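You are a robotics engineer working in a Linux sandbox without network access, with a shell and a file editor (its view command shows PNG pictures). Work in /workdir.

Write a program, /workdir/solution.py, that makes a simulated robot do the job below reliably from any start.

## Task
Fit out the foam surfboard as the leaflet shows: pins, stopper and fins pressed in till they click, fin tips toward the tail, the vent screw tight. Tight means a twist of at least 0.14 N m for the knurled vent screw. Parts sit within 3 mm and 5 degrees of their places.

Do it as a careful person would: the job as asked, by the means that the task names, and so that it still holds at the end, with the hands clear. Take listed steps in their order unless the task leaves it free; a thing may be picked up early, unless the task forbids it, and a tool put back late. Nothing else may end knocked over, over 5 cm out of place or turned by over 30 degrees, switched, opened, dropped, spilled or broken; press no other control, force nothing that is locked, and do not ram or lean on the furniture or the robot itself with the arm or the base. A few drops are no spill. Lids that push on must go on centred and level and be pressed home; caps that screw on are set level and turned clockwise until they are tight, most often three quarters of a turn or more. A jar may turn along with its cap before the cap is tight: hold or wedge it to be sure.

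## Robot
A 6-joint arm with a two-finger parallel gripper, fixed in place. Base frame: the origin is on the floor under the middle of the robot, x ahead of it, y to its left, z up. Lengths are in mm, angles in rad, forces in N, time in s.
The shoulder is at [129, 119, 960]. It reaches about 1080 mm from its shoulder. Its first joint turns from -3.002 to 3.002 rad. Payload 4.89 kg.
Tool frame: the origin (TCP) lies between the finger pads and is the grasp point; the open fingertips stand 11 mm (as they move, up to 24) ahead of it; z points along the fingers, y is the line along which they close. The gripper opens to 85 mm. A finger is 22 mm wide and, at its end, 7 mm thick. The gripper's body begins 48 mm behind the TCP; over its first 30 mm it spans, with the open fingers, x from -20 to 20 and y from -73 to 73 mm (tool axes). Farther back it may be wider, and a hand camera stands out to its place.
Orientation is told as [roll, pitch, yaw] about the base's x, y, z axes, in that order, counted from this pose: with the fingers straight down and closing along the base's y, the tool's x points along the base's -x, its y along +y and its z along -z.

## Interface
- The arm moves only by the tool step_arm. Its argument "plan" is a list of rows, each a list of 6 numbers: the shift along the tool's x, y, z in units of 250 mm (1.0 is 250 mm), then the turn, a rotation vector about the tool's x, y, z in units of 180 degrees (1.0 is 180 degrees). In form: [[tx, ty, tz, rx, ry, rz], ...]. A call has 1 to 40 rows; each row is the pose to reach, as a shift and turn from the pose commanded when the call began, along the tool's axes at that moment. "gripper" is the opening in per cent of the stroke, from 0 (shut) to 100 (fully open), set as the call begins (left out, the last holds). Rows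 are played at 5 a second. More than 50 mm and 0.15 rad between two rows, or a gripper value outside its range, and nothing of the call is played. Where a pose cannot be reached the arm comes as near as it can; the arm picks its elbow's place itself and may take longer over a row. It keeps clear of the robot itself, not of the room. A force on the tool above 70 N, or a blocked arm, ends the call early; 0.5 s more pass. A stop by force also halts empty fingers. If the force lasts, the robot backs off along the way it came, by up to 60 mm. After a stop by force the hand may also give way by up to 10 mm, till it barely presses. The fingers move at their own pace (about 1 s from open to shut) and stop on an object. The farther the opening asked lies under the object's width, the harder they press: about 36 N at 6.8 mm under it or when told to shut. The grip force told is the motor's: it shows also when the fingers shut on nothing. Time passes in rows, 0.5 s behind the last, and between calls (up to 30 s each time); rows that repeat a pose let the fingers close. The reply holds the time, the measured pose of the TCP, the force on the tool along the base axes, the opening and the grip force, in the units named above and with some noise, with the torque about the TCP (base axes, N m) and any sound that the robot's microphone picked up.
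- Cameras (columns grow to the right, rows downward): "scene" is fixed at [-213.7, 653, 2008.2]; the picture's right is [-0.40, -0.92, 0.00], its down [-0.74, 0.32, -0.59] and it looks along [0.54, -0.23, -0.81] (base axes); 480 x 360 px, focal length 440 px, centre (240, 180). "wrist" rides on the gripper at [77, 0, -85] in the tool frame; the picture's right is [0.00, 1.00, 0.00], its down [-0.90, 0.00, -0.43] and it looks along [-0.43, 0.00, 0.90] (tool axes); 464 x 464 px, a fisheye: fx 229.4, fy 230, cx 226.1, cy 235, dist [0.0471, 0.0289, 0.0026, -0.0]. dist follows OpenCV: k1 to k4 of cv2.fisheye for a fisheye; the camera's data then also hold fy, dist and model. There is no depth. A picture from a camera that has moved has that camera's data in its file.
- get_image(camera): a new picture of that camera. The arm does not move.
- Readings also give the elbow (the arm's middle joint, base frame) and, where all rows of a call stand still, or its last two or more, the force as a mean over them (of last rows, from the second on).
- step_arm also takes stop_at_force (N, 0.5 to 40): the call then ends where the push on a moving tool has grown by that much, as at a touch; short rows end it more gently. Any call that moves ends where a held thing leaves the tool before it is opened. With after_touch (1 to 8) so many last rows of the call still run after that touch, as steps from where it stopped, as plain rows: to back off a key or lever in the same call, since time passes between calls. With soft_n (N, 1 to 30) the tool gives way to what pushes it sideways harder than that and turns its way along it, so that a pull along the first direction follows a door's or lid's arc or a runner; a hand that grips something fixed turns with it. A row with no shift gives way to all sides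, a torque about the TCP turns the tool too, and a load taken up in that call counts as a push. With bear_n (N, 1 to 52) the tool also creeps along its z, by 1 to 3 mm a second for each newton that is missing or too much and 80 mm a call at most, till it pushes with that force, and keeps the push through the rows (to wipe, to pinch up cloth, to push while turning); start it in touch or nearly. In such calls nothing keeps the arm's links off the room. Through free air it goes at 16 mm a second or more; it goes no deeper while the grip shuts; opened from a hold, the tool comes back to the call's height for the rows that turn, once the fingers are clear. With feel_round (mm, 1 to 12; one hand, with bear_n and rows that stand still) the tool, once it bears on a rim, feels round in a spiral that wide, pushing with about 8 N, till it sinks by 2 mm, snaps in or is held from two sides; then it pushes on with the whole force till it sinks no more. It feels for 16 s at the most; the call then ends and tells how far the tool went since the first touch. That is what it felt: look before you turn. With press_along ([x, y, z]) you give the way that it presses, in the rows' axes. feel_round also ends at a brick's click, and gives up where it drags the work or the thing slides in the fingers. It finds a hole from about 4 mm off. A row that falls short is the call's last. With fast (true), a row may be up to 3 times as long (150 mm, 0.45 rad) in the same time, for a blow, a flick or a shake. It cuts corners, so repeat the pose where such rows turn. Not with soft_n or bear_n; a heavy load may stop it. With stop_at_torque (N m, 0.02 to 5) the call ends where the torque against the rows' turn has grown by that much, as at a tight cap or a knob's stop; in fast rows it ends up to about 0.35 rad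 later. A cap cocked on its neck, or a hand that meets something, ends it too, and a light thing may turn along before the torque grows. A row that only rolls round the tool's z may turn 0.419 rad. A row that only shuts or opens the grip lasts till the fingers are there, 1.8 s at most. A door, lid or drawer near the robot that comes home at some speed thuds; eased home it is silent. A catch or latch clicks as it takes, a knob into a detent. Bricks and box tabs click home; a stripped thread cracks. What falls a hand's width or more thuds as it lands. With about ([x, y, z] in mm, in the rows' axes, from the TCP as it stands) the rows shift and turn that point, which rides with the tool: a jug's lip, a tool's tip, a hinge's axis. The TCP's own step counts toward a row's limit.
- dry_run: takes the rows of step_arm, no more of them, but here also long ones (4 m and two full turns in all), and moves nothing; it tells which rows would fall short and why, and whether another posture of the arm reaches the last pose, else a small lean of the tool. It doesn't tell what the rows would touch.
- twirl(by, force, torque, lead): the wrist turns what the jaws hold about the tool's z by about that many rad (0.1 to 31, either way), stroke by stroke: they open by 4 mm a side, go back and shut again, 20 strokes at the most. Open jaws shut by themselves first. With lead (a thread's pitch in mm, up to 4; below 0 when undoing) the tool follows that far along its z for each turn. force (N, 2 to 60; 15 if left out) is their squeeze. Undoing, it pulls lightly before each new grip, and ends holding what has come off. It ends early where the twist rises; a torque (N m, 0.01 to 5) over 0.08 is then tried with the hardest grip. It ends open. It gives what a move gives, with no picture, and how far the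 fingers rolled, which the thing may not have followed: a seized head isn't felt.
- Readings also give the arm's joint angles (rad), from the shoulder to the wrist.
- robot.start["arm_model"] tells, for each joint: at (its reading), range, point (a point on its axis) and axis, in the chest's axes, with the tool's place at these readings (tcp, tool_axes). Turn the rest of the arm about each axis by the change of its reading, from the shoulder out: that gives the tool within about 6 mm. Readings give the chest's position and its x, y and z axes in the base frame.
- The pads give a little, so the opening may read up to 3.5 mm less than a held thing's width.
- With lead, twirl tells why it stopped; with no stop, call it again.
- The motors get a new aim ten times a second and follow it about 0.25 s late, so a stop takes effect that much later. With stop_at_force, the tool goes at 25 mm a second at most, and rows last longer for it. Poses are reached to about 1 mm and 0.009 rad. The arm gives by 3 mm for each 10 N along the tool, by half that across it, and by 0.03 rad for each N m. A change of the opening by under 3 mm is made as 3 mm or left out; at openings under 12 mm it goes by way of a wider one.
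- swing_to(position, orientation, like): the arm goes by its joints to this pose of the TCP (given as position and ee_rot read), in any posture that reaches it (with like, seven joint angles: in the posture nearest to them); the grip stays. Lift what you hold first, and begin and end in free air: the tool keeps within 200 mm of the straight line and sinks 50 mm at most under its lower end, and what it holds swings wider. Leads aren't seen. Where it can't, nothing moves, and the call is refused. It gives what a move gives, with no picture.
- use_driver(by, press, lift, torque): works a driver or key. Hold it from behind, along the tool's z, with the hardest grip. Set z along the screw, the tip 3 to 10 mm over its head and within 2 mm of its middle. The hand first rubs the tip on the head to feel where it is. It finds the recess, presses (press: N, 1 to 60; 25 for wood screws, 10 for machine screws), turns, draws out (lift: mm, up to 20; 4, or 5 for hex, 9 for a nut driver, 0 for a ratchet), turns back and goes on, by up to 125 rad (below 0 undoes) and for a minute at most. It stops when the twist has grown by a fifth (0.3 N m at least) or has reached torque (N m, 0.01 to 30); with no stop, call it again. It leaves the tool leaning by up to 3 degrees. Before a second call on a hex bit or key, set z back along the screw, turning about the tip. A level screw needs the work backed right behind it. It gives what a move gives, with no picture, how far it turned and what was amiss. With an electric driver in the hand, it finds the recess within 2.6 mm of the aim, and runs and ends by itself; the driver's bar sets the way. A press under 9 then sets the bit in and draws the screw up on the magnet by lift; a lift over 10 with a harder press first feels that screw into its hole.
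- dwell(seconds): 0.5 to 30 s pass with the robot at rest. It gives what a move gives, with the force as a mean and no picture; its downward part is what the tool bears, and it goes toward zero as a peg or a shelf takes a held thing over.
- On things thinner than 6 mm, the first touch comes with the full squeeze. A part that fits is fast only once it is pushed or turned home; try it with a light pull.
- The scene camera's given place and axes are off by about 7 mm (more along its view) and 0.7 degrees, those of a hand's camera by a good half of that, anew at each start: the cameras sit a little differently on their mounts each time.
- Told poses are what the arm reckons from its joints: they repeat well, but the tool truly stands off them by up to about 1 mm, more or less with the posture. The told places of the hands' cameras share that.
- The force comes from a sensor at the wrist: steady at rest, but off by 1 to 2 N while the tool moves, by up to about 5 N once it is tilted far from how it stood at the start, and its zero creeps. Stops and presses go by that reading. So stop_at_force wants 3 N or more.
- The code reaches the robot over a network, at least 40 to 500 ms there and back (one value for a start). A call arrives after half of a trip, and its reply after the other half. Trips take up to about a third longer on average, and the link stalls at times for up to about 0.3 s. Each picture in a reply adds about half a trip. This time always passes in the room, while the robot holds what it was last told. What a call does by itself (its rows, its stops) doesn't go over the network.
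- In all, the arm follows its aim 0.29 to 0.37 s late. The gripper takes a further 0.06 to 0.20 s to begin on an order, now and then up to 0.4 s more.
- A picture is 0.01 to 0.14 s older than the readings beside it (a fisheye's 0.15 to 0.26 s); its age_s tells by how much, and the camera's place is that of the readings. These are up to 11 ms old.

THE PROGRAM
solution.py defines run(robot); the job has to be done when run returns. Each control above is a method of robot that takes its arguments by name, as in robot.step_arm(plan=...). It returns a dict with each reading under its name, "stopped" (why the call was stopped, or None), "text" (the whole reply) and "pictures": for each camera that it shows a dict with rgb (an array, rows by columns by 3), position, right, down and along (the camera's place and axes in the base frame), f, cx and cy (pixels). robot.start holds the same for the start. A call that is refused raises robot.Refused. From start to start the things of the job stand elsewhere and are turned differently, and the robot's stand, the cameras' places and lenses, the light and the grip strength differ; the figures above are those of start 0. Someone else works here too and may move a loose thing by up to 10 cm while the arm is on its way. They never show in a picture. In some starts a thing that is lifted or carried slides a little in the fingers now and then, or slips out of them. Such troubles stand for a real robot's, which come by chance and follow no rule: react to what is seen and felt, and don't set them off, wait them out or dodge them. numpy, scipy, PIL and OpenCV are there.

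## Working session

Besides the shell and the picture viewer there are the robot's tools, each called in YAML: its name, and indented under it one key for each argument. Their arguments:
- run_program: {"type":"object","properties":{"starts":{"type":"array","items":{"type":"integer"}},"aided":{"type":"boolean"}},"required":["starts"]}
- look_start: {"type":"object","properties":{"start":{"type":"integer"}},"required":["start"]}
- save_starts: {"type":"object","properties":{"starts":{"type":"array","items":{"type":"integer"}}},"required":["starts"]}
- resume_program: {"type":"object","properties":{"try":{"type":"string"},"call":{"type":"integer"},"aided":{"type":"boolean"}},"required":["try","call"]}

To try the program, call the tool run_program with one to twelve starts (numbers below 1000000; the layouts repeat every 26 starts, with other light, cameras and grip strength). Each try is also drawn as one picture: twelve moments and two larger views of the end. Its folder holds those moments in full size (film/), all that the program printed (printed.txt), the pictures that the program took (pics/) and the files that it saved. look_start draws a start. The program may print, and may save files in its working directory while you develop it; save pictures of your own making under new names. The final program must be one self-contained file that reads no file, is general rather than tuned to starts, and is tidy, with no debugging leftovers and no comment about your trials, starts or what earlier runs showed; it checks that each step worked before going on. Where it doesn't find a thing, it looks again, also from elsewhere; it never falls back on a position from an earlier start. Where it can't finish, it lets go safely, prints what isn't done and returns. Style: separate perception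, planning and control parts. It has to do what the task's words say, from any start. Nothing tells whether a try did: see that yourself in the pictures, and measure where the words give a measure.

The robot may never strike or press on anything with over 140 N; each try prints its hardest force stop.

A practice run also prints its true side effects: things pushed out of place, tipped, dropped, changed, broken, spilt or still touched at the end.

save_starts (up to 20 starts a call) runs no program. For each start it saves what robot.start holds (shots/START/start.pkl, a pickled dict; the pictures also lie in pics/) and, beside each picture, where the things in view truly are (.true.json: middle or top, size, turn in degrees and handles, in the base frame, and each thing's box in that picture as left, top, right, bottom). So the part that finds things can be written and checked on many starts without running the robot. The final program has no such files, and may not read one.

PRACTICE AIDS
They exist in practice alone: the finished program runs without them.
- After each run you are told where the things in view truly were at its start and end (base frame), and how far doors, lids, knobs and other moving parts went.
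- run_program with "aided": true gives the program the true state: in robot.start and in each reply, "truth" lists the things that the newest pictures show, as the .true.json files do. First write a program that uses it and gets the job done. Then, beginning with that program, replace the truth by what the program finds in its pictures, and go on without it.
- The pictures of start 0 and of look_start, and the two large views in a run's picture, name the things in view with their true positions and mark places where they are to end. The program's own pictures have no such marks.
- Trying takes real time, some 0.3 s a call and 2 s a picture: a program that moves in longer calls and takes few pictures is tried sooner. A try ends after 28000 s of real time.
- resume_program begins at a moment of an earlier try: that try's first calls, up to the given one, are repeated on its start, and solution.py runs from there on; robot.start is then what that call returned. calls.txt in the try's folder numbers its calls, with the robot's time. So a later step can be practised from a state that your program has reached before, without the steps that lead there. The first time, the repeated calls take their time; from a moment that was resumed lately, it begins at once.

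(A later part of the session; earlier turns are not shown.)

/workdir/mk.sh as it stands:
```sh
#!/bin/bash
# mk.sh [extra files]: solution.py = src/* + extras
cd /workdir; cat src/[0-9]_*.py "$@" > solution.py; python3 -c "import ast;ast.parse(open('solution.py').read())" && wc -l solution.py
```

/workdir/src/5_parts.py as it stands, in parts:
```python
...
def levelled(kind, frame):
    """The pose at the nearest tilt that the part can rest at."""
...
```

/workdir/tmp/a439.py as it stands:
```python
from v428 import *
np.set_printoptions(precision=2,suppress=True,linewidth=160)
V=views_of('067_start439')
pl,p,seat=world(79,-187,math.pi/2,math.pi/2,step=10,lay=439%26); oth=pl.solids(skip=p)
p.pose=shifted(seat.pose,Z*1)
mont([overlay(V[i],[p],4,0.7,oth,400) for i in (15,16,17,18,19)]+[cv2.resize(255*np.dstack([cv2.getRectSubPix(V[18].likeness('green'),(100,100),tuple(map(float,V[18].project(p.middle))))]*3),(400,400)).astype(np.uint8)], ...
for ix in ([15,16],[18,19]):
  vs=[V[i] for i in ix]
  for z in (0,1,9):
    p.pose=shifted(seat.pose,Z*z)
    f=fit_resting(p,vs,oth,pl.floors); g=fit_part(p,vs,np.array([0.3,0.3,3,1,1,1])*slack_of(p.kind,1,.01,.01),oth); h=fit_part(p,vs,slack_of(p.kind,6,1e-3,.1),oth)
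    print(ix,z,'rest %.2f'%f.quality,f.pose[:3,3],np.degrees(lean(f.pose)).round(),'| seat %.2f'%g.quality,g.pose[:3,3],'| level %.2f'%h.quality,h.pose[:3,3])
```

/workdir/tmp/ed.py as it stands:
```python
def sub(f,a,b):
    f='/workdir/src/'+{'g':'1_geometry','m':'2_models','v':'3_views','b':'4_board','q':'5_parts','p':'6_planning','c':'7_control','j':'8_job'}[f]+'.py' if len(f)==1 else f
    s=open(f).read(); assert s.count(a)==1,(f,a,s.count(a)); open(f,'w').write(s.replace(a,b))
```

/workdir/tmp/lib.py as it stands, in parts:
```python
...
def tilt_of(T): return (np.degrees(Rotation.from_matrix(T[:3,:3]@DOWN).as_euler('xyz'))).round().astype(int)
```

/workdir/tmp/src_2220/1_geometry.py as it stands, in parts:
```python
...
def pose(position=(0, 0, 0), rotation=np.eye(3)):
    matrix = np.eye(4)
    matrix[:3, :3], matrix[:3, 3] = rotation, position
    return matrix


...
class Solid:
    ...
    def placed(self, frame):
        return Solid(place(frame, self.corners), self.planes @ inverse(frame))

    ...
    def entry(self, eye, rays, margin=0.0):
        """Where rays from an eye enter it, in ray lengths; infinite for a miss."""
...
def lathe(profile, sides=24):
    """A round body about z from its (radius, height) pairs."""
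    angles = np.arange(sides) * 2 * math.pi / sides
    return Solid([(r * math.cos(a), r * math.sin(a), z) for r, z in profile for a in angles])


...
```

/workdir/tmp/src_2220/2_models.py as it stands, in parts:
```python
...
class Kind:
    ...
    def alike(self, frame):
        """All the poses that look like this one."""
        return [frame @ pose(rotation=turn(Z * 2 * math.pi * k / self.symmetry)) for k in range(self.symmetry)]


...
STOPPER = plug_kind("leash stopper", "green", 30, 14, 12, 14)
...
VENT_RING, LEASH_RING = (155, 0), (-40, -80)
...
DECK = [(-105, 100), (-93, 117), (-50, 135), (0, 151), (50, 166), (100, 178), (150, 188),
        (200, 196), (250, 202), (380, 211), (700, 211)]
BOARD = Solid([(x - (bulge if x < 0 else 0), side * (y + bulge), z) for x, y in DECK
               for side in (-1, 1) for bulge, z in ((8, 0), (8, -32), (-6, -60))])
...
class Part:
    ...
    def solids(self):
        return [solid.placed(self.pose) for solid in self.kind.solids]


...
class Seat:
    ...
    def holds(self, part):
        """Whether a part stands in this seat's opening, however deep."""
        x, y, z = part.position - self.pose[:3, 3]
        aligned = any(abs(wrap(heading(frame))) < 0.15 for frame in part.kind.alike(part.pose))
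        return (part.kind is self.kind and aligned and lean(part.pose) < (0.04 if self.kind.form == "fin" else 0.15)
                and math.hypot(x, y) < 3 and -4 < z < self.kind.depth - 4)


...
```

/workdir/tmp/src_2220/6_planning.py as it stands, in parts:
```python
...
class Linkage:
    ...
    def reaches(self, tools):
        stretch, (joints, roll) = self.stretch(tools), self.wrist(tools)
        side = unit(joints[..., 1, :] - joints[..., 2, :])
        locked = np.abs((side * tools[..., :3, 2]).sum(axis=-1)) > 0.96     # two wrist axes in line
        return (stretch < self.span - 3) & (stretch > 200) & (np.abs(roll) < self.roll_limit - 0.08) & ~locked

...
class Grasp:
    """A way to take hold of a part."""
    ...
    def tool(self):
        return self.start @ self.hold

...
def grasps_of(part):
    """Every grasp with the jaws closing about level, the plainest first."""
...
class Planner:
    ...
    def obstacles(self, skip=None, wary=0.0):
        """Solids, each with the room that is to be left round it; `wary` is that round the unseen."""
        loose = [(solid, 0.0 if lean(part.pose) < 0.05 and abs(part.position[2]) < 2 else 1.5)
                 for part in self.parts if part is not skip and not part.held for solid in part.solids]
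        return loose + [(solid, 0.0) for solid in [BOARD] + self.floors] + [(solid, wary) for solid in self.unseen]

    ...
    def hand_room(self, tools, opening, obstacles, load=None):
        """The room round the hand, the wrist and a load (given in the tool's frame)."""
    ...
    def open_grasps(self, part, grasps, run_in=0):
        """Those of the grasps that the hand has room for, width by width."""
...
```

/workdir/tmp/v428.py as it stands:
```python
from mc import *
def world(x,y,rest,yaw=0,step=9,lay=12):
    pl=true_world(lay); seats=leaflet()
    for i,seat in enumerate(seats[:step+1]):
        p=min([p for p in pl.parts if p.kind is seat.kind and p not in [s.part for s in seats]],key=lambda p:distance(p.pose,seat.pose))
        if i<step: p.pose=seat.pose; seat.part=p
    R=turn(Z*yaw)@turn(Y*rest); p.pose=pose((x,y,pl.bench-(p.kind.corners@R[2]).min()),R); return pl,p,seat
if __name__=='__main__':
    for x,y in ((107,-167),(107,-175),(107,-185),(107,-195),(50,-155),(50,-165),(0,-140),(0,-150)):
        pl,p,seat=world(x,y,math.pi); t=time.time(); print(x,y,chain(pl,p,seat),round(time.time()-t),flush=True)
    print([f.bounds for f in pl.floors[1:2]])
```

View /workdir/tmp/m1.png

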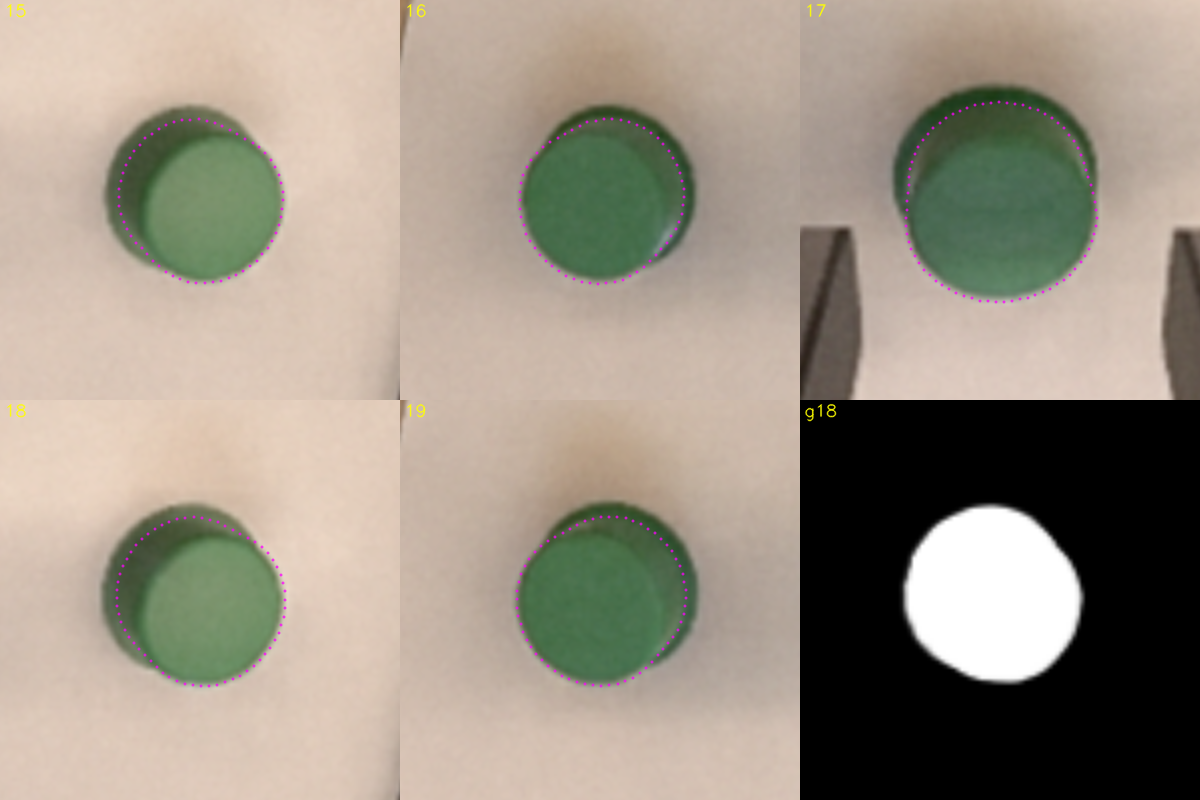

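```bash
cd /workdir/tmp; cat > e4.py <<'E'
from ed import sub
sub('m','''OPENINGS = [''','''LEASH_DISC = lathe([(18, -0.5), (18, 0)]).placed(pose((*LEASH_RING, 0)))
OPENINGS = [''')
sub('q','''    for other in view.hand + list(others):
''','''    if part.kind is STOPPER:    # it does not stand out against the green ring of its seat
        free &= np.isinf(LEASH_DISC.entry(view.eye, points - view.eye))
    for other in view.hand + list(others):
''')
sub('p','''        grasps = [Grasp(start, hold, kind.width) for start in kind.alike(part.pose) for hold in holds
''','''        # A plug that is in its seat is pressed home from where it is, so the fingers must stand square to the deck.
        frame = levelled(kind, part.pose) if kind.form == "plug" and seat.holds(part) else part.pose
        grasps = [Grasp(start, hold, kind.width) for start in kind.alike(frame) for hold in holds
''')
E
python e4.py; timeout 100 python a439.py
cat > g2.py <<'E'
from v428 import *
def edge(x): return -(np.interp(x,*np.array(DECK).T)+8)
for step,x,u,yaw in ((7,0,16,-1.57),(7,100,16,-1.57),(7,100,4,1.57),(10,0,4,0)):
    pl,p,seat=world(x,edge(x)+u,math.pi/2,yaw,step=step); t=time.time()
    G=grasps_of(p); o=[list(itertools.islice(pl.open_grasps(p,G,r),60)) for r in (0,52)]
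    print(step,x,u,yaw,len(G),[len(a) for a in o],[(round(g.width),tilt_of(g.tool).tolist()) for g in o[1][:4]],round(time.time()-t),flush=True)
E
OMP_NUM_THREADS=1 timeout 100 python g2.py
```

```text
[15, 16] 0 rest 1.00 [-40.21 -79.73   0.55] 0.0 | seat 1.00 [-40.13 -79.81   0.48] | level 1.00 [-40.21 -79.73   0.54]
[15, 16] 1 rest 1.00 [-40.21 -79.73   0.55] 0.0 | seat 1.00 [-40.13 -79.81   0.5 ] | level 1.00 [-40.21 -79.73   0.55]
[15, 16] 9 rest 1.00 [-40.21 -79.73   0.55] 0.0 | seat 1.00 [-40.15 -79.8    0.59] | level 1.00 [-40.21 -79.74   0.57]
[18, 19] 0 rest 1.00 [-39.89 -80.26   0.52] 0.0 | seat 1.00 [-39.93 -80.18   0.56] | level 1.00 [-39.89 -80.26   0.52]
[18, 19] 1 rest 1.00 [-39.89 -80.26   0.52] 0.0 | seat 1.00 [-39.93 -80.18   0.57] | level 1.00 [-39.89 -80.26   0.53]
[18, 19] 9 rest 1.00 [-39.89 -80.26   0.52] 0.0 | seat 1.00 [-39.96 -80.18   0.65] | level 1.00 [-39.9  -80.26   0.55]
7 0 16 -1.57 15540 [0, 0] [] 21
7 100 16 -1.57 15540 [0, 0] [] 18
7 100 4 1.57 15540 [0, 0] [] 18
10 0 4 0 15540 [0, 60] [(28, [0, 39, -90]), (28, [0, 39, -90]), (28, [0, 39, -90]), (28, [0, 39, -90])] 18
```

```bash
cd /workdir/tmp; cat > g3.py <<'E'
from v428 import *
def edge(x): return -(np.interp(x,*np.array(DECK).T)+8)
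for step,x,u,yaw in ((7,0,16,-1.57),(7,100,16,-1.57),(7,100,4,1.57)):
    pl,p,seat=world(x,edge(x)+u,math.pi/2,yaw,step=step); t=time.time()
    G=[g for g in grasps_of(p) if np.allclose(g.start,grasps_of.__globals__.get('_s',g.start)) and 0.45<-g.tool[2,2]<0.85 and g.tool[1,2]>0]
    G=[g for g in G if pl.linkage.reaches(g.tool[None])[0]]
    ob=pl.obstacles(skip=p); groups={'board':[(BOARD,0)],'bench':[(pl.floors[0],0)],'tray':[(f,0) for f in pl.floors[1:]],'unseen':[(f,0) for f in pl.unseen],'parts':[(s,1.5) for s in pl.solids(skip=p)[1:]],'self':[(s,0) for s in p.solids]}
    R=np.array([[pl.hand_room([g.tool],g.opening,o)[0] for o in groups.values()] for g in G])
    print(step,x,u,yaw,len(G),list(groups))
    for i in np.argsort(-R.min(1))[:4]: print('  ',round(G[i].width),tilt_of(G[i].tool).tolist(),G[i].hold[:3,3].round(),R[i].round(1))
E
OMP_NUM_THREADS=1 timeout 150 python g3.py
```

```text
7 0 16 -1.57 2884 ['board', 'bench', 'tray', 'unseen', 'parts', 'self']
   21 [0, 49, -112] [-20.  -5.  19.] [ 2.1  5.2 11.3 20.  20.   6.7]
   21 [0, 49, -112] [20.  5. 19.] [ 2.1  5.2 11.3 20.  20.   6.7]
   21 [0, 49, -112] [18.  4. 16.] [ 0.9  3.2  9.4 20.  20.   7.4]
   21 [0, 49, -112] [-18.  -4.  16.] [ 0.9  3.2  9.4 20.  20.   7.4]
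7 100 16 -1.57 2590 ['board', 'bench', 'tray', 'unseen', 'parts', 'self']
   21 [0, 49, -112] [-20.  -5.  19.] [ 1.1  5.2  3.2 20.   6.8  6.7]
   21 [0, 49, -112] [20.  5. 19.] [ 1.1  5.2  3.2 20.   6.8  6.7]
   18 [0, 49, -90] [-20.   0.  20.] [ 0.2  5.1  7.3 20.   0.7  7.4]
   21 [0, 49, -112] [18.  4. 16.] [-0.1  3.2  5.2 20.   7.1  7.4]
7 100 4 1.57 580 ['board', 'bench', 'tray', 'unseen', 'parts', 'self']
   21 [0, 49, -113] [20. -5. -7.] [ 1.   5.2  3.1 20.   6.8  5.9]
   21 [0, 49, -113] [-20.   5.  -7.] [ 1.   5.2  3.1 20.   6.8  5.9]
   21 [0, 49, -113] [-18.   4.  -4.] [-0.1  3.2  5.2 20.   7.2  6.7]
   21 [0, 49, -113] [18. -4. -4.] [-0.1  3.2  5.2 20.   7.2  6.7]
```

```bash
cd /workdir; ./mk.sh; awk 'length>120{print FILENAME": "FNR}' solution.py; python3 - <<'E'
import ast,re,collections
s=open('solution.py').read(); t=ast.parse(s)
w=collections.Counter(re.findall(r'[A-Za-z_]\w*',s))
names=set()
for n in ast.walk(t):
    if isinstance(n,(ast.FunctionDef,ast.ClassDef)): names.add(n.name)
    elif isinstance(n,ast.Name) and isinstance(n.ctx,ast.Store): names.add(n.id)
    elif isinstance(n,ast.alias): names.add(n.asname or n.name)
print('once:',[n for n in names if w[n]<2])
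print('while loops:',[(n.lineno) for n in ast.walk(t) if isinstance(n,ast.While)])
E
grep -n -i "trial\|start [0-9]\|earlier run\|debug\|open(\|pickle" solution.py; cp -r src tmp/src_2305; ./mk.sh dev/log.py dev/t1.py
```

```text
1993 solution.py
once: ['run']
while loops: [992, 868]
2073 solution.py
```

run_program:
  starts: [439,442,443,444,445,446,447,448,449,450,451,452]

```text
start 439: the program ran to its end; ended at 885 s after 549 calls; force stops 0; side effects: none; picture: runs/068_start439/film.png
truly, at the start (base frame, mm): fin box middle [410.0, 520.0, 752.0], turned -40.0 degrees; fin box middle [369.0, 575.0, 752.0], turned -47.0 degrees; fin box middle [265.0, 663.0, 752.0], turned -54.0 degrees; push pin middle [732.0, 174.0, 765.0], turned -45.0 degrees; push pin middle [775.0, 132.0, 765.0], turned -45.0 degrees; push pin middle [768.0, 210.0, 765.0], turned -45.0 degrees; push pin middle [810.0, 167.0, 765.0], turned -45.0 degrees; push pin middle [803.0, 245.0, 765.0], turned -45.0 degrees; push pin middle [846.0, 203.0, 765.0], turned -45.0 degrees; knurled vent screw middle [842.0, 284.0, 769.0], turned -45.0 degrees; leash stopper middle [884.0, 241.0, 768.0], turned -45.0 degrees; centre fin middle [403.0, 757.0, 810.0], turned -45.0 degrees; side fin middle [446.0, 715.0, 805.0], turned -45.0 degrees; side fin middle [488.0, 673.0, 805.0], turned -45.0 degrees
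truly, at the end (base frame, mm): fin box middle [752.0, 396.0, 826.0], turned -45.0 degrees; fin box middle [580.0, 397.0, 826.0], turned -45.0 degrees; fin box middle [579.0, 568.0, 826.0], turned -45.0 degrees; push pin middle [535.0, 352.0, 835.0], turned -44.0 degrees; push pin middle [797.0, 441.0, 835.0], turned -45.0 degrees; push pin middle [534.0, 523.0, 835.0], turned -44.0 degrees; push pin middle [706.0, 350.0, 835.0], turned -46.0 degrees; push pin middle [626.0, 442.0, 835.0], turned -45.0 degrees; push pin middle [624.0, 613.0, 835.0], turned -44.0 degrees; knurled vent screw middle [783.0, 342.0, 752.0], turned -48.0 degrees; leash stopper middle [884.0, 241.0, 768.0], turned -45.0 degrees; centre fin middle [403.0, 757.0, 810.0], turned -45.0 degrees; side fin middle [446.0, 715.0, 805.0], turned -45.0 degrees; side fin middle [488.0, 673.0, 805.0], turned -45.0 degrees
vent screw: the part slipped out of the fingers
Stopped: not found: vent screw
Not done: vent screw, leash stopper, right fin, left fin, centre fin

start 442: the program ran to its end; ended at 1235 s after 620 calls; force stops 0; side effects: none; picture: runs/068_start442/film.png
truly, at the start (base frame, mm): fin box middle [392.0, 549.0, 752.0], turned -36.0 degrees; fin box middle [336.0, 595.0, 752.0], turned -50.0 degrees; fin box middle [276.0, 650.0, 752.0], turned -42.0 degrees; push pin middle [733.0, 174.0, 765.0], turned -45.0 degrees; push pin middle [775.0, 132.0, 765.0], turned -45.0 degrees; push pin middle [768.0, 209.0, 765.0], turned -45.0 degrees; push pin middle [810.0, 167.0, 765.0], turned -45.0 degrees; push pin middle [803.0, 245.0, 765.0], turned -45.0 degrees; push pin middle [846.0, 202.0, 765.0], turned -45.0 degrees; knurled vent screw middle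 [842.0, 284.0, 769.0], turned -45.0 degrees; leash stopper middle [885.0, 241.0, 768.0], turned -45.0 degrees; centre fin middle [404.0, 757.0, 810.0], turned -45.0 degrees; side fin middle [446.0, 715.0, 805.0], turned -45.0 degrees; side fin middle [489.0, 672.0, 805.0], turned -45.0 degrees
truly, at the end (base frame, mm): fin box middle [581.0, 397.0, 826.0], turned -45.0 degrees; fin box middle [579.0, 568.0, 826.0], turned -45.0 degrees; fin box middle [752.0, 395.0, 826.0], turned -45.0 degrees; push pin middle [535.0, 351.0, 835.0], turned -45.0 degrees; push pin middle [797.0, 441.0, 835.0], turned -45.0 degrees; push pin middle [534.0, 523.0, 835.0], turned -45.0 degrees; push pin middle [706.0, 350.0, 835.0], turned -45.0 degrees; push pin middle [626.0, 442.0, 835.0], turned -51.0 degrees; push pin middle [624.0, 613.0, 835.0], turned -45.0 degrees; knurled vent screw middle [690.0, 506.0, 831.0], turned -43.0 degrees; leash stopper middle [609.0, 312.0, 830.0], turned -45.0 degrees; centre fin middle [573.0, 390.0, 886.0], turned -45.0 degrees; side fin middle [572.0, 561.0, 881.0], turned -45.0 degrees; side fin middle [745.0, 388.0, 881.0], turned -45.0 degrees
left fin box: the fin box was moved
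right fin box: the part slipped out of the fingers
The board is fitted out.

start 443: the program ran to its end; ended at 932 s after 574 calls; force stops 0; side effects: none; picture: runs/068_start443/film.png
truly, at the start (base frame, mm): fin box middle [414.0, 519.0, 752.0], turned -47.0 degrees; fin box middle [357.0, 568.0, 752.0], turned -42.0 degrees; fin box middle [288.0, 648.0, 752.0], turned -53.0 degrees; push pin middle [732.0, 174.0, 765.0], turned -45.0 degrees; push pin middle [775.0, 132.0, 765.0], turned -45.0 degrees; push pin middle [768.0, 210.0, 765.0], turned -45.0 degrees; push pin middle [810.0, 167.0, 765.0], turned -45.0 degrees; push pin middle [803.0, 245.0, 765.0], turned -45.0 degrees; push pin middle [846.0, 203.0, 765.0], turned -45.0 degrees; knurled vent screw middle [842.0, 284.0, 769.0], turned -45.0 degrees; leash stopper middle [884.0, 241.0, 768.0], turned -45.0 degrees; centre fin middle [403.0, 757.0, 810.0], turned -45.0 degrees; side fin middle [446.0, 715.0, 805.0], turned -45.0 degrees; side fin middle [488.0, 673.0, 805.0], turned -45.0 degrees
truly, at the end (base frame, mm): fin box middle [752.0, 396.0, 826.0], turned -45.0 degrees; fin box middle [581.0, 397.0, 826.0], turned -45.0 degrees; fin box middle [579.0, 568.0, 826.0], turned -45.0 degrees; push pin middle [535.0, 352.0, 835.0], turned -45.0 degrees; push pin middle [797.0, 441.0, 835.0], turned -45.0 degrees; push pin middle [534.0, 523.0, 835.0], turned -45.0 degrees; push pin middle [706.0, 350.0, 835.0], turned -45.0 degrees; push pin middle [626.0, 442.0, 835.0], turned -44.0 degrees; push pin middle [624.0, 613.0, 835.0], turned -45.0 degrees; knurled vent screw middle [690.0, 507.0, 831.0], turned -40.0 degrees; leash stopper middle [609.0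, 312.0, 830.0], turned -45.0 degrees; centre fin middle [573.0, 390.0, 886.0], turned -45.0 degrees; side fin middle [572.0, 561.0, 881.0], turned -45.0 degrees; side fin middle [744.0, 389.0, 881.0], turned -45.0 degrees
The board is fitted out.

start 444: the program ran to its end; ended at 1057 s after 578 calls; force stops 0; side effects: none; picture: runs/068_start444/film.png
truly, at the start (base frame, mm): fin box middle [613.0, -130.0, 752.0], turned -93.0 degrees; fin box middle [549.0, -30.0, 752.0], turned -97.0 degrees; fin box middle [554.0, 51.0, 752.0], turned -82.0 degrees; push pin middle [541.0, -595.0, 765.0], turned -90.0 degrees; push pin middle [541.0, -655.0, 765.0], turned -90.0 degrees; push pin middle [591.0, -595.0, 765.0], turned -90.0 degrees; push pin middle [591.0, -655.0, 765.0], turned -90.0 degrees; push pin middle [641.0, -595.0, 765.0], turned -90.0 degrees; push pin middle [641.0, -655.0, 765.0], turned -90.0 degrees; knurled vent screw middle [696.0, -595.0, 769.0], turned -90.0 degrees; leash stopper middle [696.0, -655.0, 768.0], turned -90.0 degrees; centre fin middle [721.0, 50.0, 810.0], turned -90.0 degrees; side fin middle [721.0, -10.0, 805.0], turned -90.0 degrees; side fin middle [721.0, -70.0, 805.0], turned -90.0 degrees
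truly, at the end (base frame, mm): fin box middle [711.0, -452.0, 826.0], turned -90.0 degrees; fin box middle [591.0, -330.0, 826.0], turned -90.0 degrees; fin box middle [711.0, -208.0, 826.0], turned -90.0 degrees; push pin middle [527.0, -330.0, 835.0], turned -89.0 degrees; push pin middle [775.0, -452.0, 835.0], turned -108.0 degrees; push pin middle [647.0, -208.0, 835.0], turned -90.0 degrees; push pin middle [647.0, -452.0, 835.0], turned -89.0 degrees; push pin middle [655.0, -330.0, 835.0], turned -89.0 degrees; push pin middle [775.0, -208.0, 835.0], turned -90.0 degrees; knurled vent screw middle [746.0, -330.0, 831.0], turned -88.0 degrees; leash stopper middle [551.0, -410.0, 830.0], turned -90.0 degrees; centre fin middle [581.0, -330.0, 886.0], turned -90.0 degrees; side fin middle [701.0, -208.0, 881.0], turned -90.0 degrees; side fin middle [701.0, -452.0, 881.0], turned -90.0 degrees
The board is fitted out.

start 445: the program ran to its end; ended at 1155 s after 698 calls; force stops 0; side effects: none; picture: runs/068_start445/film.png
truly, at the start (base frame, mm): fin box middle [417.0, 512.0, 752.0], turned -26.0 degrees; fin box middle [342.0, 579.0, 752.0], turned -49.0 degrees; fin box middle [255.0, 664.0, 752.0], turned -42.0 degrees; push pin middle [733.0, 174.0, 765.0], turned -45.0 degrees; push pin middle [775.0, 132.0, 765.0], turned -45.0 degrees; push pin middle [768.0, 209.0, 765.0], turned -45.0 degrees; push pin middle [810.0, 167.0, 765.0], turned -45.0 degrees; push pin middle [803.0, 245.0, 765.0], turned -45.0 degrees; push pin middle [846.0, 202.0, 765.0], turned -45.0 degrees; knurled vent screw middle [842.0, 284.0, 769.0], turned -45.0 degrees; leash stopper middle [885.0, 241.0, 768.0], turned -45.0 degrees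; centre fin middle [404.0, 757.0, 810.0], turned -45.0 degrees; side fin middle [446.0, 715.0, 805.0], turned -45.0 degrees; side fin middle [489.0, 672.0, 805.0], turned -45.0 degrees
truly, at the end (base frame, mm): fin box middle [752.0, 395.0, 826.0], turned -45.0 degrees; fin box middle [580.0, 396.0, 826.0], turned -45.0 degrees; fin box middle [579.0, 567.0, 826.0], turned -45.0 degrees; push pin middle [535.0, 351.0, 835.0], turned -45.0 degrees; push pin middle [797.0, 441.0, 835.0], turned -45.0 degrees; push pin middle [534.0, 523.0, 835.0], turned -106.0 degrees; push pin middle [706.0, 350.0, 835.0], turned -45.0 degrees; push pin middle [626.0, 442.0, 835.0], turned -45.0 degrees; push pin middle [624.0, 613.0, 835.0], turned -46.0 degrees; knurled vent screw middle [690.0, 506.0, 831.0], turned -42.0 degrees; leash stopper middle [609.0, 312.0, 830.0], turned -45.0 degrees; centre fin middle [573.0, 390.0, 886.0], turned -45.0 degrees; side fin middle [572.0, 561.0, 881.0], turned -45.0 degrees; side fin middle [745.0, 388.0, 881.0], turned -45.0 degrees
right fin box: the part slipped out of the fingers
left rear pin: the part slipped out of the fingers
The board is fitted out.

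start 446: the program ran to its end; ended at 1219 s after 714 calls; force stops 0; side effects: none; picture: runs/068_start446/film.png
truly, at the start (base frame, mm): fin box middle [672.0, 62.0, 752.0], turned -78.0 degrees; fin box middle [660.0, 168.0, 752.0], turned -90.0 degrees; fin box middle [655.0, 258.0, 752.0], turned -89.0 degrees; push pin middle [641.0, -395.0, 765.0], turned -90.0 degrees; push pin middle [641.0, -455.0, 765.0], turned -90.0 degrees; push pin middle [691.0, -395.0, 765.0], turned -90.0 degrees; push pin middle [691.0, -455.0, 765.0], turned -90.0 degrees; push pin middle [741.0, -395.0, 765.0], turned -90.0 degrees; push pin middle [741.0, -455.0, 765.0], turned -90.0 degrees; knurled vent screw middle [796.0, -395.0, 769.0], turned -90.0 degrees; leash stopper middle [796.0, -455.0, 768.0], turned -90.0 degrees; centre fin middle [821.0, 250.0, 810.0], turned -90.0 degrees; side fin middle [821.0, 190.0, 805.0], turned -90.0 degrees; side fin middle [821.0, 130.0, 805.0], turned -90.0 degrees
truly, at the end (base frame, mm): fin box middle [811.0, -252.0, 826.0], turned -90.0 degrees; fin box middle [691.0, -130.0, 826.0], turned -90.0 degrees; fin box middle [811.0, -8.0, 826.0], turned -90.0 degrees; push pin middle [627.0, -130.0, 835.0], turned -90.0 degrees; push pin middle [875.0, -252.0, 835.0], turned -90.0 degrees; push pin middle [747.0, -8.0, 835.0], turned -90.0 degrees; push pin middle [747.0, -252.0, 835.0], turned -91.0 degrees; push pin middle [755.0, -130.0, 835.0], turned -90.0 degrees; push pin middle [875.0, -8.0, 835.0], turned 165.0 degrees; knurled vent screw middle [846.0, -130.0, 831.0], turned -90.0 degrees; leash stopper middle [651.0, -210.0, 830.0], turned -90.0 degrees; centre fin middle [681.0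, -130.0, 886.0], turned -90.0 degrees; side fin middle [801.0, -8.0, 881.0], turned -90.0 degrees; side fin middle [801.0, -252.0, 881.0], turned -90.0 degrees
left fin box: the fin box was moved
left front pin: the part slipped out of the fingers
left front pin: the part slipped out of the fingers
The board is fitted out.

start 447: the program ran to its end; ended at 948 s after 574 calls; force stops 0; side effects: none; picture: runs/068_start447/film.png
truly, at the start (base frame, mm): fin box middle [648.0, 69.0, 752.0], turned -81.0 degrees; fin box middle [660.0, 162.0, 752.0], turned -108.0 degrees; fin box middle [665.0, 246.0, 752.0], turned -85.0 degrees; push pin middle [641.0, -395.0, 765.0], turned -90.0 degrees; push pin middle [641.0, -455.0, 765.0], turned -90.0 degrees; push pin middle [691.0, -395.0, 765.0], turned -90.0 degrees; push pin middle [691.0, -455.0, 765.0], turned -90.0 degrees; push pin middle [741.0, -395.0, 765.0], turned -90.0 degrees; push pin middle [741.0, -455.0, 765.0], turned -90.0 degrees; knurled vent screw middle [796.0, -395.0, 769.0], turned -90.0 degrees; leash stopper middle [796.0, -455.0, 768.0], turned -90.0 degrees; centre fin middle [821.0, 250.0, 810.0], turned -90.0 degrees; side fin middle [821.0, 190.0, 805.0], turned -90.0 degrees; side fin middle [821.0, 130.0, 805.0], turned -90.0 degrees
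truly, at the end (base frame, mm): fin box middle [811.0, -252.0, 826.0], turned -90.0 degrees; fin box middle [691.0, -130.0, 826.0], turned -90.0 degrees; fin box middle [811.0, -8.0, 826.0], turned -90.0 degrees; push pin middle [627.0, -130.0, 835.0], turned -90.0 degrees; push pin middle [875.0, -252.0, 835.0], turned -90.0 degrees; push pin middle [747.0, -8.0, 835.0], turned -91.0 degrees; push pin middle [747.0, -252.0, 835.0], turned -90.0 degrees; push pin middle [755.0, -130.0, 835.0], turned -90.0 degrees; push pin middle [875.0, -8.0, 835.0], turned -90.0 degrees; knurled vent screw middle [846.0, -130.0, 831.0], turned -90.0 degrees; leash stopper middle [651.0, -210.0, 830.0], turned -90.0 degrees; centre fin middle [681.0, -130.0, 886.0], turned -90.0 degrees; side fin middle [801.0, -8.0, 881.0], turned -90.0 degrees; side fin middle [801.0, -252.0, 881.0], turned -90.0 degrees
The board is fitted out.

start 448: the program ran to its end; ended at 1118 s after 634 calls; force stops 0; side effects: none; picture: runs/068_start448/film.png
truly, at the start (base frame, mm): fin box middle [486.0, 446.0, 752.0], turned -44.0 degrees; fin box middle [357.0, 422.0, 752.0], turned -52.0 degrees; fin box middle [276.0, 492.0, 752.0], turned -13.0 degrees; push pin middle [733.0, 33.0, 765.0], turned -45.0 degrees; push pin middle [775.0, -10.0, 765.0], turned -45.0 degrees; push pin middle [768.0, 68.0, 765.0], turned -45.0 degrees; push pin middle [810.0, 26.0, 765.0], turned -45.0 degrees; push pin middle [803.0, 104.0, 765.0], turned -45.0 degrees; push pin middle [846.0, 61.0, 765.0], turned -45.0 degrees; knurled vent screw middle [842.0, 142.0, 769.0], turned -45.0 degrees; leash stopper middle [885.0, 100.0, 768.0], turned -45.0 degrees; centre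 fin middle [404.0, 616.0, 810.0], turned -45.0 degrees; side fin middle [446.0, 574.0, 805.0], turned -45.0 degrees; side fin middle [488.0, 531.0, 805.0], turned -45.0 degrees
truly, at the end (base frame, mm): fin box middle [752.0, 254.0, 826.0], turned -45.0 degrees; fin box middle [580.0, 255.0, 826.0], turned -45.0 degrees; fin box middle [579.0, 427.0, 826.0], turned -45.0 degrees; push pin middle [535.0, 210.0, 835.0], turned -39.0 degrees; push pin middle [797.0, 299.0, 835.0], turned -45.0 degrees; push pin middle [534.0, 381.0, 835.0], turned -45.0 degrees; push pin middle [706.0, 209.0, 835.0], turned -45.0 degrees; push pin middle [626.0, 301.0, 835.0], turned -45.0 degrees; push pin middle [624.0, 472.0, 835.0], turned -45.0 degrees; knurled vent screw middle [690.0, 365.0, 831.0], turned -46.0 degrees; leash stopper middle [609.0, 171.0, 830.0], turned -45.0 degrees; centre fin middle [573.0, 248.0, 886.0], turned -45.0 degrees; side fin middle [572.0, 420.0, 881.0], turned -45.0 degrees; side fin middle [744.0, 247.0, 881.0], turned -45.0 degrees
centre fin: the centre fin went in aslant
centre fin: the centre fin did not click
The board is fitted out.

start 449: the program ran to its end; ended at 1000 s after 548 calls; force stops 0; side effects: none; picture: runs/068_start449/film.png
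truly, at the start (base frame, mm): fin box middle [392.0, 531.0, 752.0], turned -53.0 degrees; fin box middle [339.0, 574.0, 752.0], turned -46.0 degrees; fin box middle [294.0, 634.0, 752.0], turned -52.0 degrees; push pin middle [803.0, 245.0, 765.0], turned -45.0 degrees; knurled vent screw middle [842.0, 284.0, 769.0], turned -45.0 degrees; leash stopper middle [885.0, 241.0, 768.0], turned -45.0 degrees; centre fin middle [404.0, 757.0, 810.0], turned -45.0 degrees; side fin middle [446.0, 715.0, 805.0], turned -45.0 degrees; side fin middle [489.0, 672.0, 805.0], turned -45.0 degrees
truly, at the end (base frame, mm): fin box middle [580.0, 397.0, 826.0], turned -45.0 degrees; fin box middle [579.0, 568.0, 826.0], turned -45.0 degrees; fin box middle [752.0, 396.0, 826.0], turned -45.0 degrees; push pin middle [535.0, 351.0, 835.0], turned -45.0 degrees; push pin middle [797.0, 441.0, 835.0], turned -45.0 degrees; push pin middle [534.0, 523.0, 835.0], turned -45.0 degrees; push pin middle [706.0, 350.0, 835.0], turned -45.0 degrees; push pin middle [626.0, 442.0, 835.0], turned -45.0 degrees; push pin middle [624.0, 613.0, 835.0], turned -45.0 degrees; knurled vent screw middle [690.0, 506.0, 831.0], turned -46.0 degrees; leash stopper middle [609.0, 312.0, 830.0], turned -44.0 degrees; centre fin middle [573.0, 390.0, 886.0], turned -45.0 degrees; side fin middle [572.0, 561.0, 881.0], turned -45.0 degrees; side fin middle [745.0, 388.0, 881.0], turned -45.0 degrees
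The board is fitted out.

start 450: the program ran to its end; ended at 1124 s after 568 calls; force stops 0; side effects: none; picture: runs/068_start450/film.png
truly, at the start (base frame, mm): fin box middle [417.0, 522.0, 752.0], turned -37.0 degrees; fin box middle [330.0, 580.0, 752.0], turned -56.0 degrees; fin box middle [275.0, 642.0, 752.0], turned -43.0 degrees; push pin middle [733.0, 174.0, 765.0], turned -45.0 degrees; push pin middle [775.0, 132.0, 765.0], turned -45.0 degrees; push pin middle [768.0, 209.0, 765.0], turned -45.0 degrees; push pin middle [810.0, 167.0, 765.0], turned -45.0 degrees; push pin middle [803.0, 245.0, 765.0], turned -45.0 degrees; push pin middle [846.0, 202.0, 765.0], turned -45.0 degrees; knurled vent screw middle [842.0, 284.0, 769.0], turned -45.0 degrees; leash stopper middle [885.0, 241.0, 768.0], turned -45.0 degrees; centre fin middle [404.0, 757.0, 810.0], turned -45.0 degrees; side fin middle [446.0, 715.0, 805.0], turned -45.0 degrees; side fin middle [489.0, 672.0, 805.0], turned -45.0 degrees
truly, at the end (base frame, mm): fin box middle [751.0, 395.0, 826.0], turned -45.0 degrees; fin box middle [581.0, 397.0, 826.0], turned -45.0 degrees; fin box middle [579.0, 568.0, 826.0], turned -45.0 degrees; push pin middle [535.0, 351.0, 835.0], turned -44.0 degrees; push pin middle [797.0, 441.0, 835.0], turned -45.0 degrees; push pin middle [534.0, 523.0, 835.0], turned -45.0 degrees; push pin middle [706.0, 350.0, 835.0], turned -45.0 degrees; push pin middle [626.0, 442.0, 835.0], turned -45.0 degrees; push pin middle [624.0, 613.0, 835.0], turned -45.0 degrees; knurled vent screw middle [690.0, 506.0, 831.0], turned -43.0 degrees; leash stopper middle [609.0, 312.0, 830.0], turned -45.0 degrees; centre fin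 middle [573.0, 390.0, 886.0], turned -45.0 degrees; side fin middle [572.0, 561.0, 881.0], turned -45.0 degrees; side fin middle [745.0, 388.0, 881.0], turned -45.0 degrees
The board is fitted out.

start 451: the program ran to its end; ended at 1138 s after 581 calls; force stops 0; side effects: none; picture: runs/068_start451/film.png
truly, at the start (base frame, mm): fin box middle [401.0, 540.0, 752.0], turned -48.0 degrees; fin box middle [340.0, 588.0, 752.0], turned -55.0 degrees; fin box middle [274.0, 643.0, 752.0], turned -29.0 degrees; push pin middle [733.0, 174.0, 765.0], turned -45.0 degrees; push pin middle [775.0, 132.0, 765.0], turned -45.0 degrees; push pin middle [768.0, 209.0, 765.0], turned -45.0 degrees; push pin middle [810.0, 167.0, 765.0], turned -45.0 degrees; push pin middle [803.0, 245.0, 765.0], turned -45.0 degrees; push pin middle [846.0, 202.0, 765.0], turned -45.0 degrees; knurled vent screw middle [842.0, 284.0, 769.0], turned -45.0 degrees; leash stopper middle [885.0, 241.0, 768.0], turned -45.0 degrees; centre fin middle [404.0, 757.0, 810.0], turned -45.0 degrees; side fin middle [446.0, 715.0, 805.0], turned -45.0 degrees; side fin middle [489.0, 672.0, 805.0], turned -45.0 degrees
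truly, at the end (base frame, mm): fin box middle [581.0, 397.0, 826.0], turned -45.0 degrees; fin box middle [579.0, 568.0, 826.0], turned -45.0 degrees; fin box middle [751.0, 395.0, 826.0], turned -45.0 degrees; push pin middle [535.0, 351.0, 835.0], turned -45.0 degrees; push pin middle [797.0, 441.0, 835.0], turned -46.0 degrees; push pin middle [534.0, 523.0, 835.0], turned -45.0 degrees; push pin middle [706.0, 350.0, 835.0], turned -45.0 degrees; push pin middle [626.0, 442.0, 835.0], turned -46.0 degrees; push pin middle [624.0, 613.0, 835.0], turned -45.0 degrees; knurled vent screw middle [690.0, 506.0, 831.0], turned -42.0 degrees; leash stopper middle [609.0, 312.0, 830.0], turned -45.0 degrees; centre fin middle [573.0, 390.0, 886.0], turned -45.0 degrees; side fin middle [572.0, 561.0, 881.0], turned -45.0 degrees; side fin middle [745.0, 388.0, 881.0], turned -45.0 degrees
centre fin box: the fin box was moved
The board is fitted out.

start 452: the program ran to its end; ended at 1061 s after 571 calls; force stops 0; side effects: none; picture: runs/068_start452/film.png
truly, at the start (base frame, mm): fin box middle [639.0, 72.0, 752.0], turned -96.0 degrees; fin box middle [562.0, 152.0, 752.0], turned -93.0 degrees; fin box middle [561.0, 290.0, 752.0], turned -99.0 degrees; push pin middle [541.0, -395.0, 765.0], turned -90.0 degrees; push pin middle [541.0, -455.0, 765.0], turned -90.0 degrees; push pin middle [591.0, -395.0, 765.0], turned -90.0 degrees; push pin middle [591.0, -455.0, 765.0], turned -90.0 degrees; push pin middle [641.0, -395.0, 765.0], turned -90.0 degrees; push pin middle [641.0, -455.0, 765.0], turned -90.0 degrees; knurled vent screw middle [696.0, -395.0, 769.0], turned -90.0 degrees; leash stopper middle [696.0, -455.0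, 768.0], turned -90.0 degrees; centre fin middle [721.0, 250.0, 810.0], turned -90.0 degrees; side fin middle [721.0, 190.0, 805.0], turned -90.0 degrees; side fin middle [721.0, 130.0, 805.0], turned -90.0 degrees
truly, at the end (base frame, mm): fin box middle [711.0, -253.0, 826.0], turned -90.0 degrees; fin box middle [591.0, -130.0, 826.0], turned -90.0 degrees; fin box middle [711.0, -8.0, 826.0], turned -90.0 degrees; push pin middle [527.0, -130.0, 835.0], turned -90.0 degrees; push pin middle [775.0, -252.0, 835.0], turned -89.0 degrees; push pin middle [647.0, -8.0, 835.0], turned -90.0 degrees; push pin middle [647.0, -252.0, 835.0], turned -90.0 degrees; push pin middle [655.0, -130.0, 835.0], turned -90.0 degrees; push pin middle [775.0, -8.0, 835.0], turned -90.0 degrees; knurled vent screw middle [746.0, -130.0, 831.0], turned -88.0 degrees; leash stopper middle [551.0, -210.0, 830.0], turned -93.0 degrees; centre fin middle [581.0, -130.0, 886.0], turned -90.0 degrees; side fin middle [701.0, -8.0, 881.0], turned -90.0 degrees; side fin middle [701.0, -252.0, 881.0], turned -90.0 degrees
The board is fitted out.
```

```bash
cd /workdir; ./mk.sh
```

```text
1993 solution.py
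```

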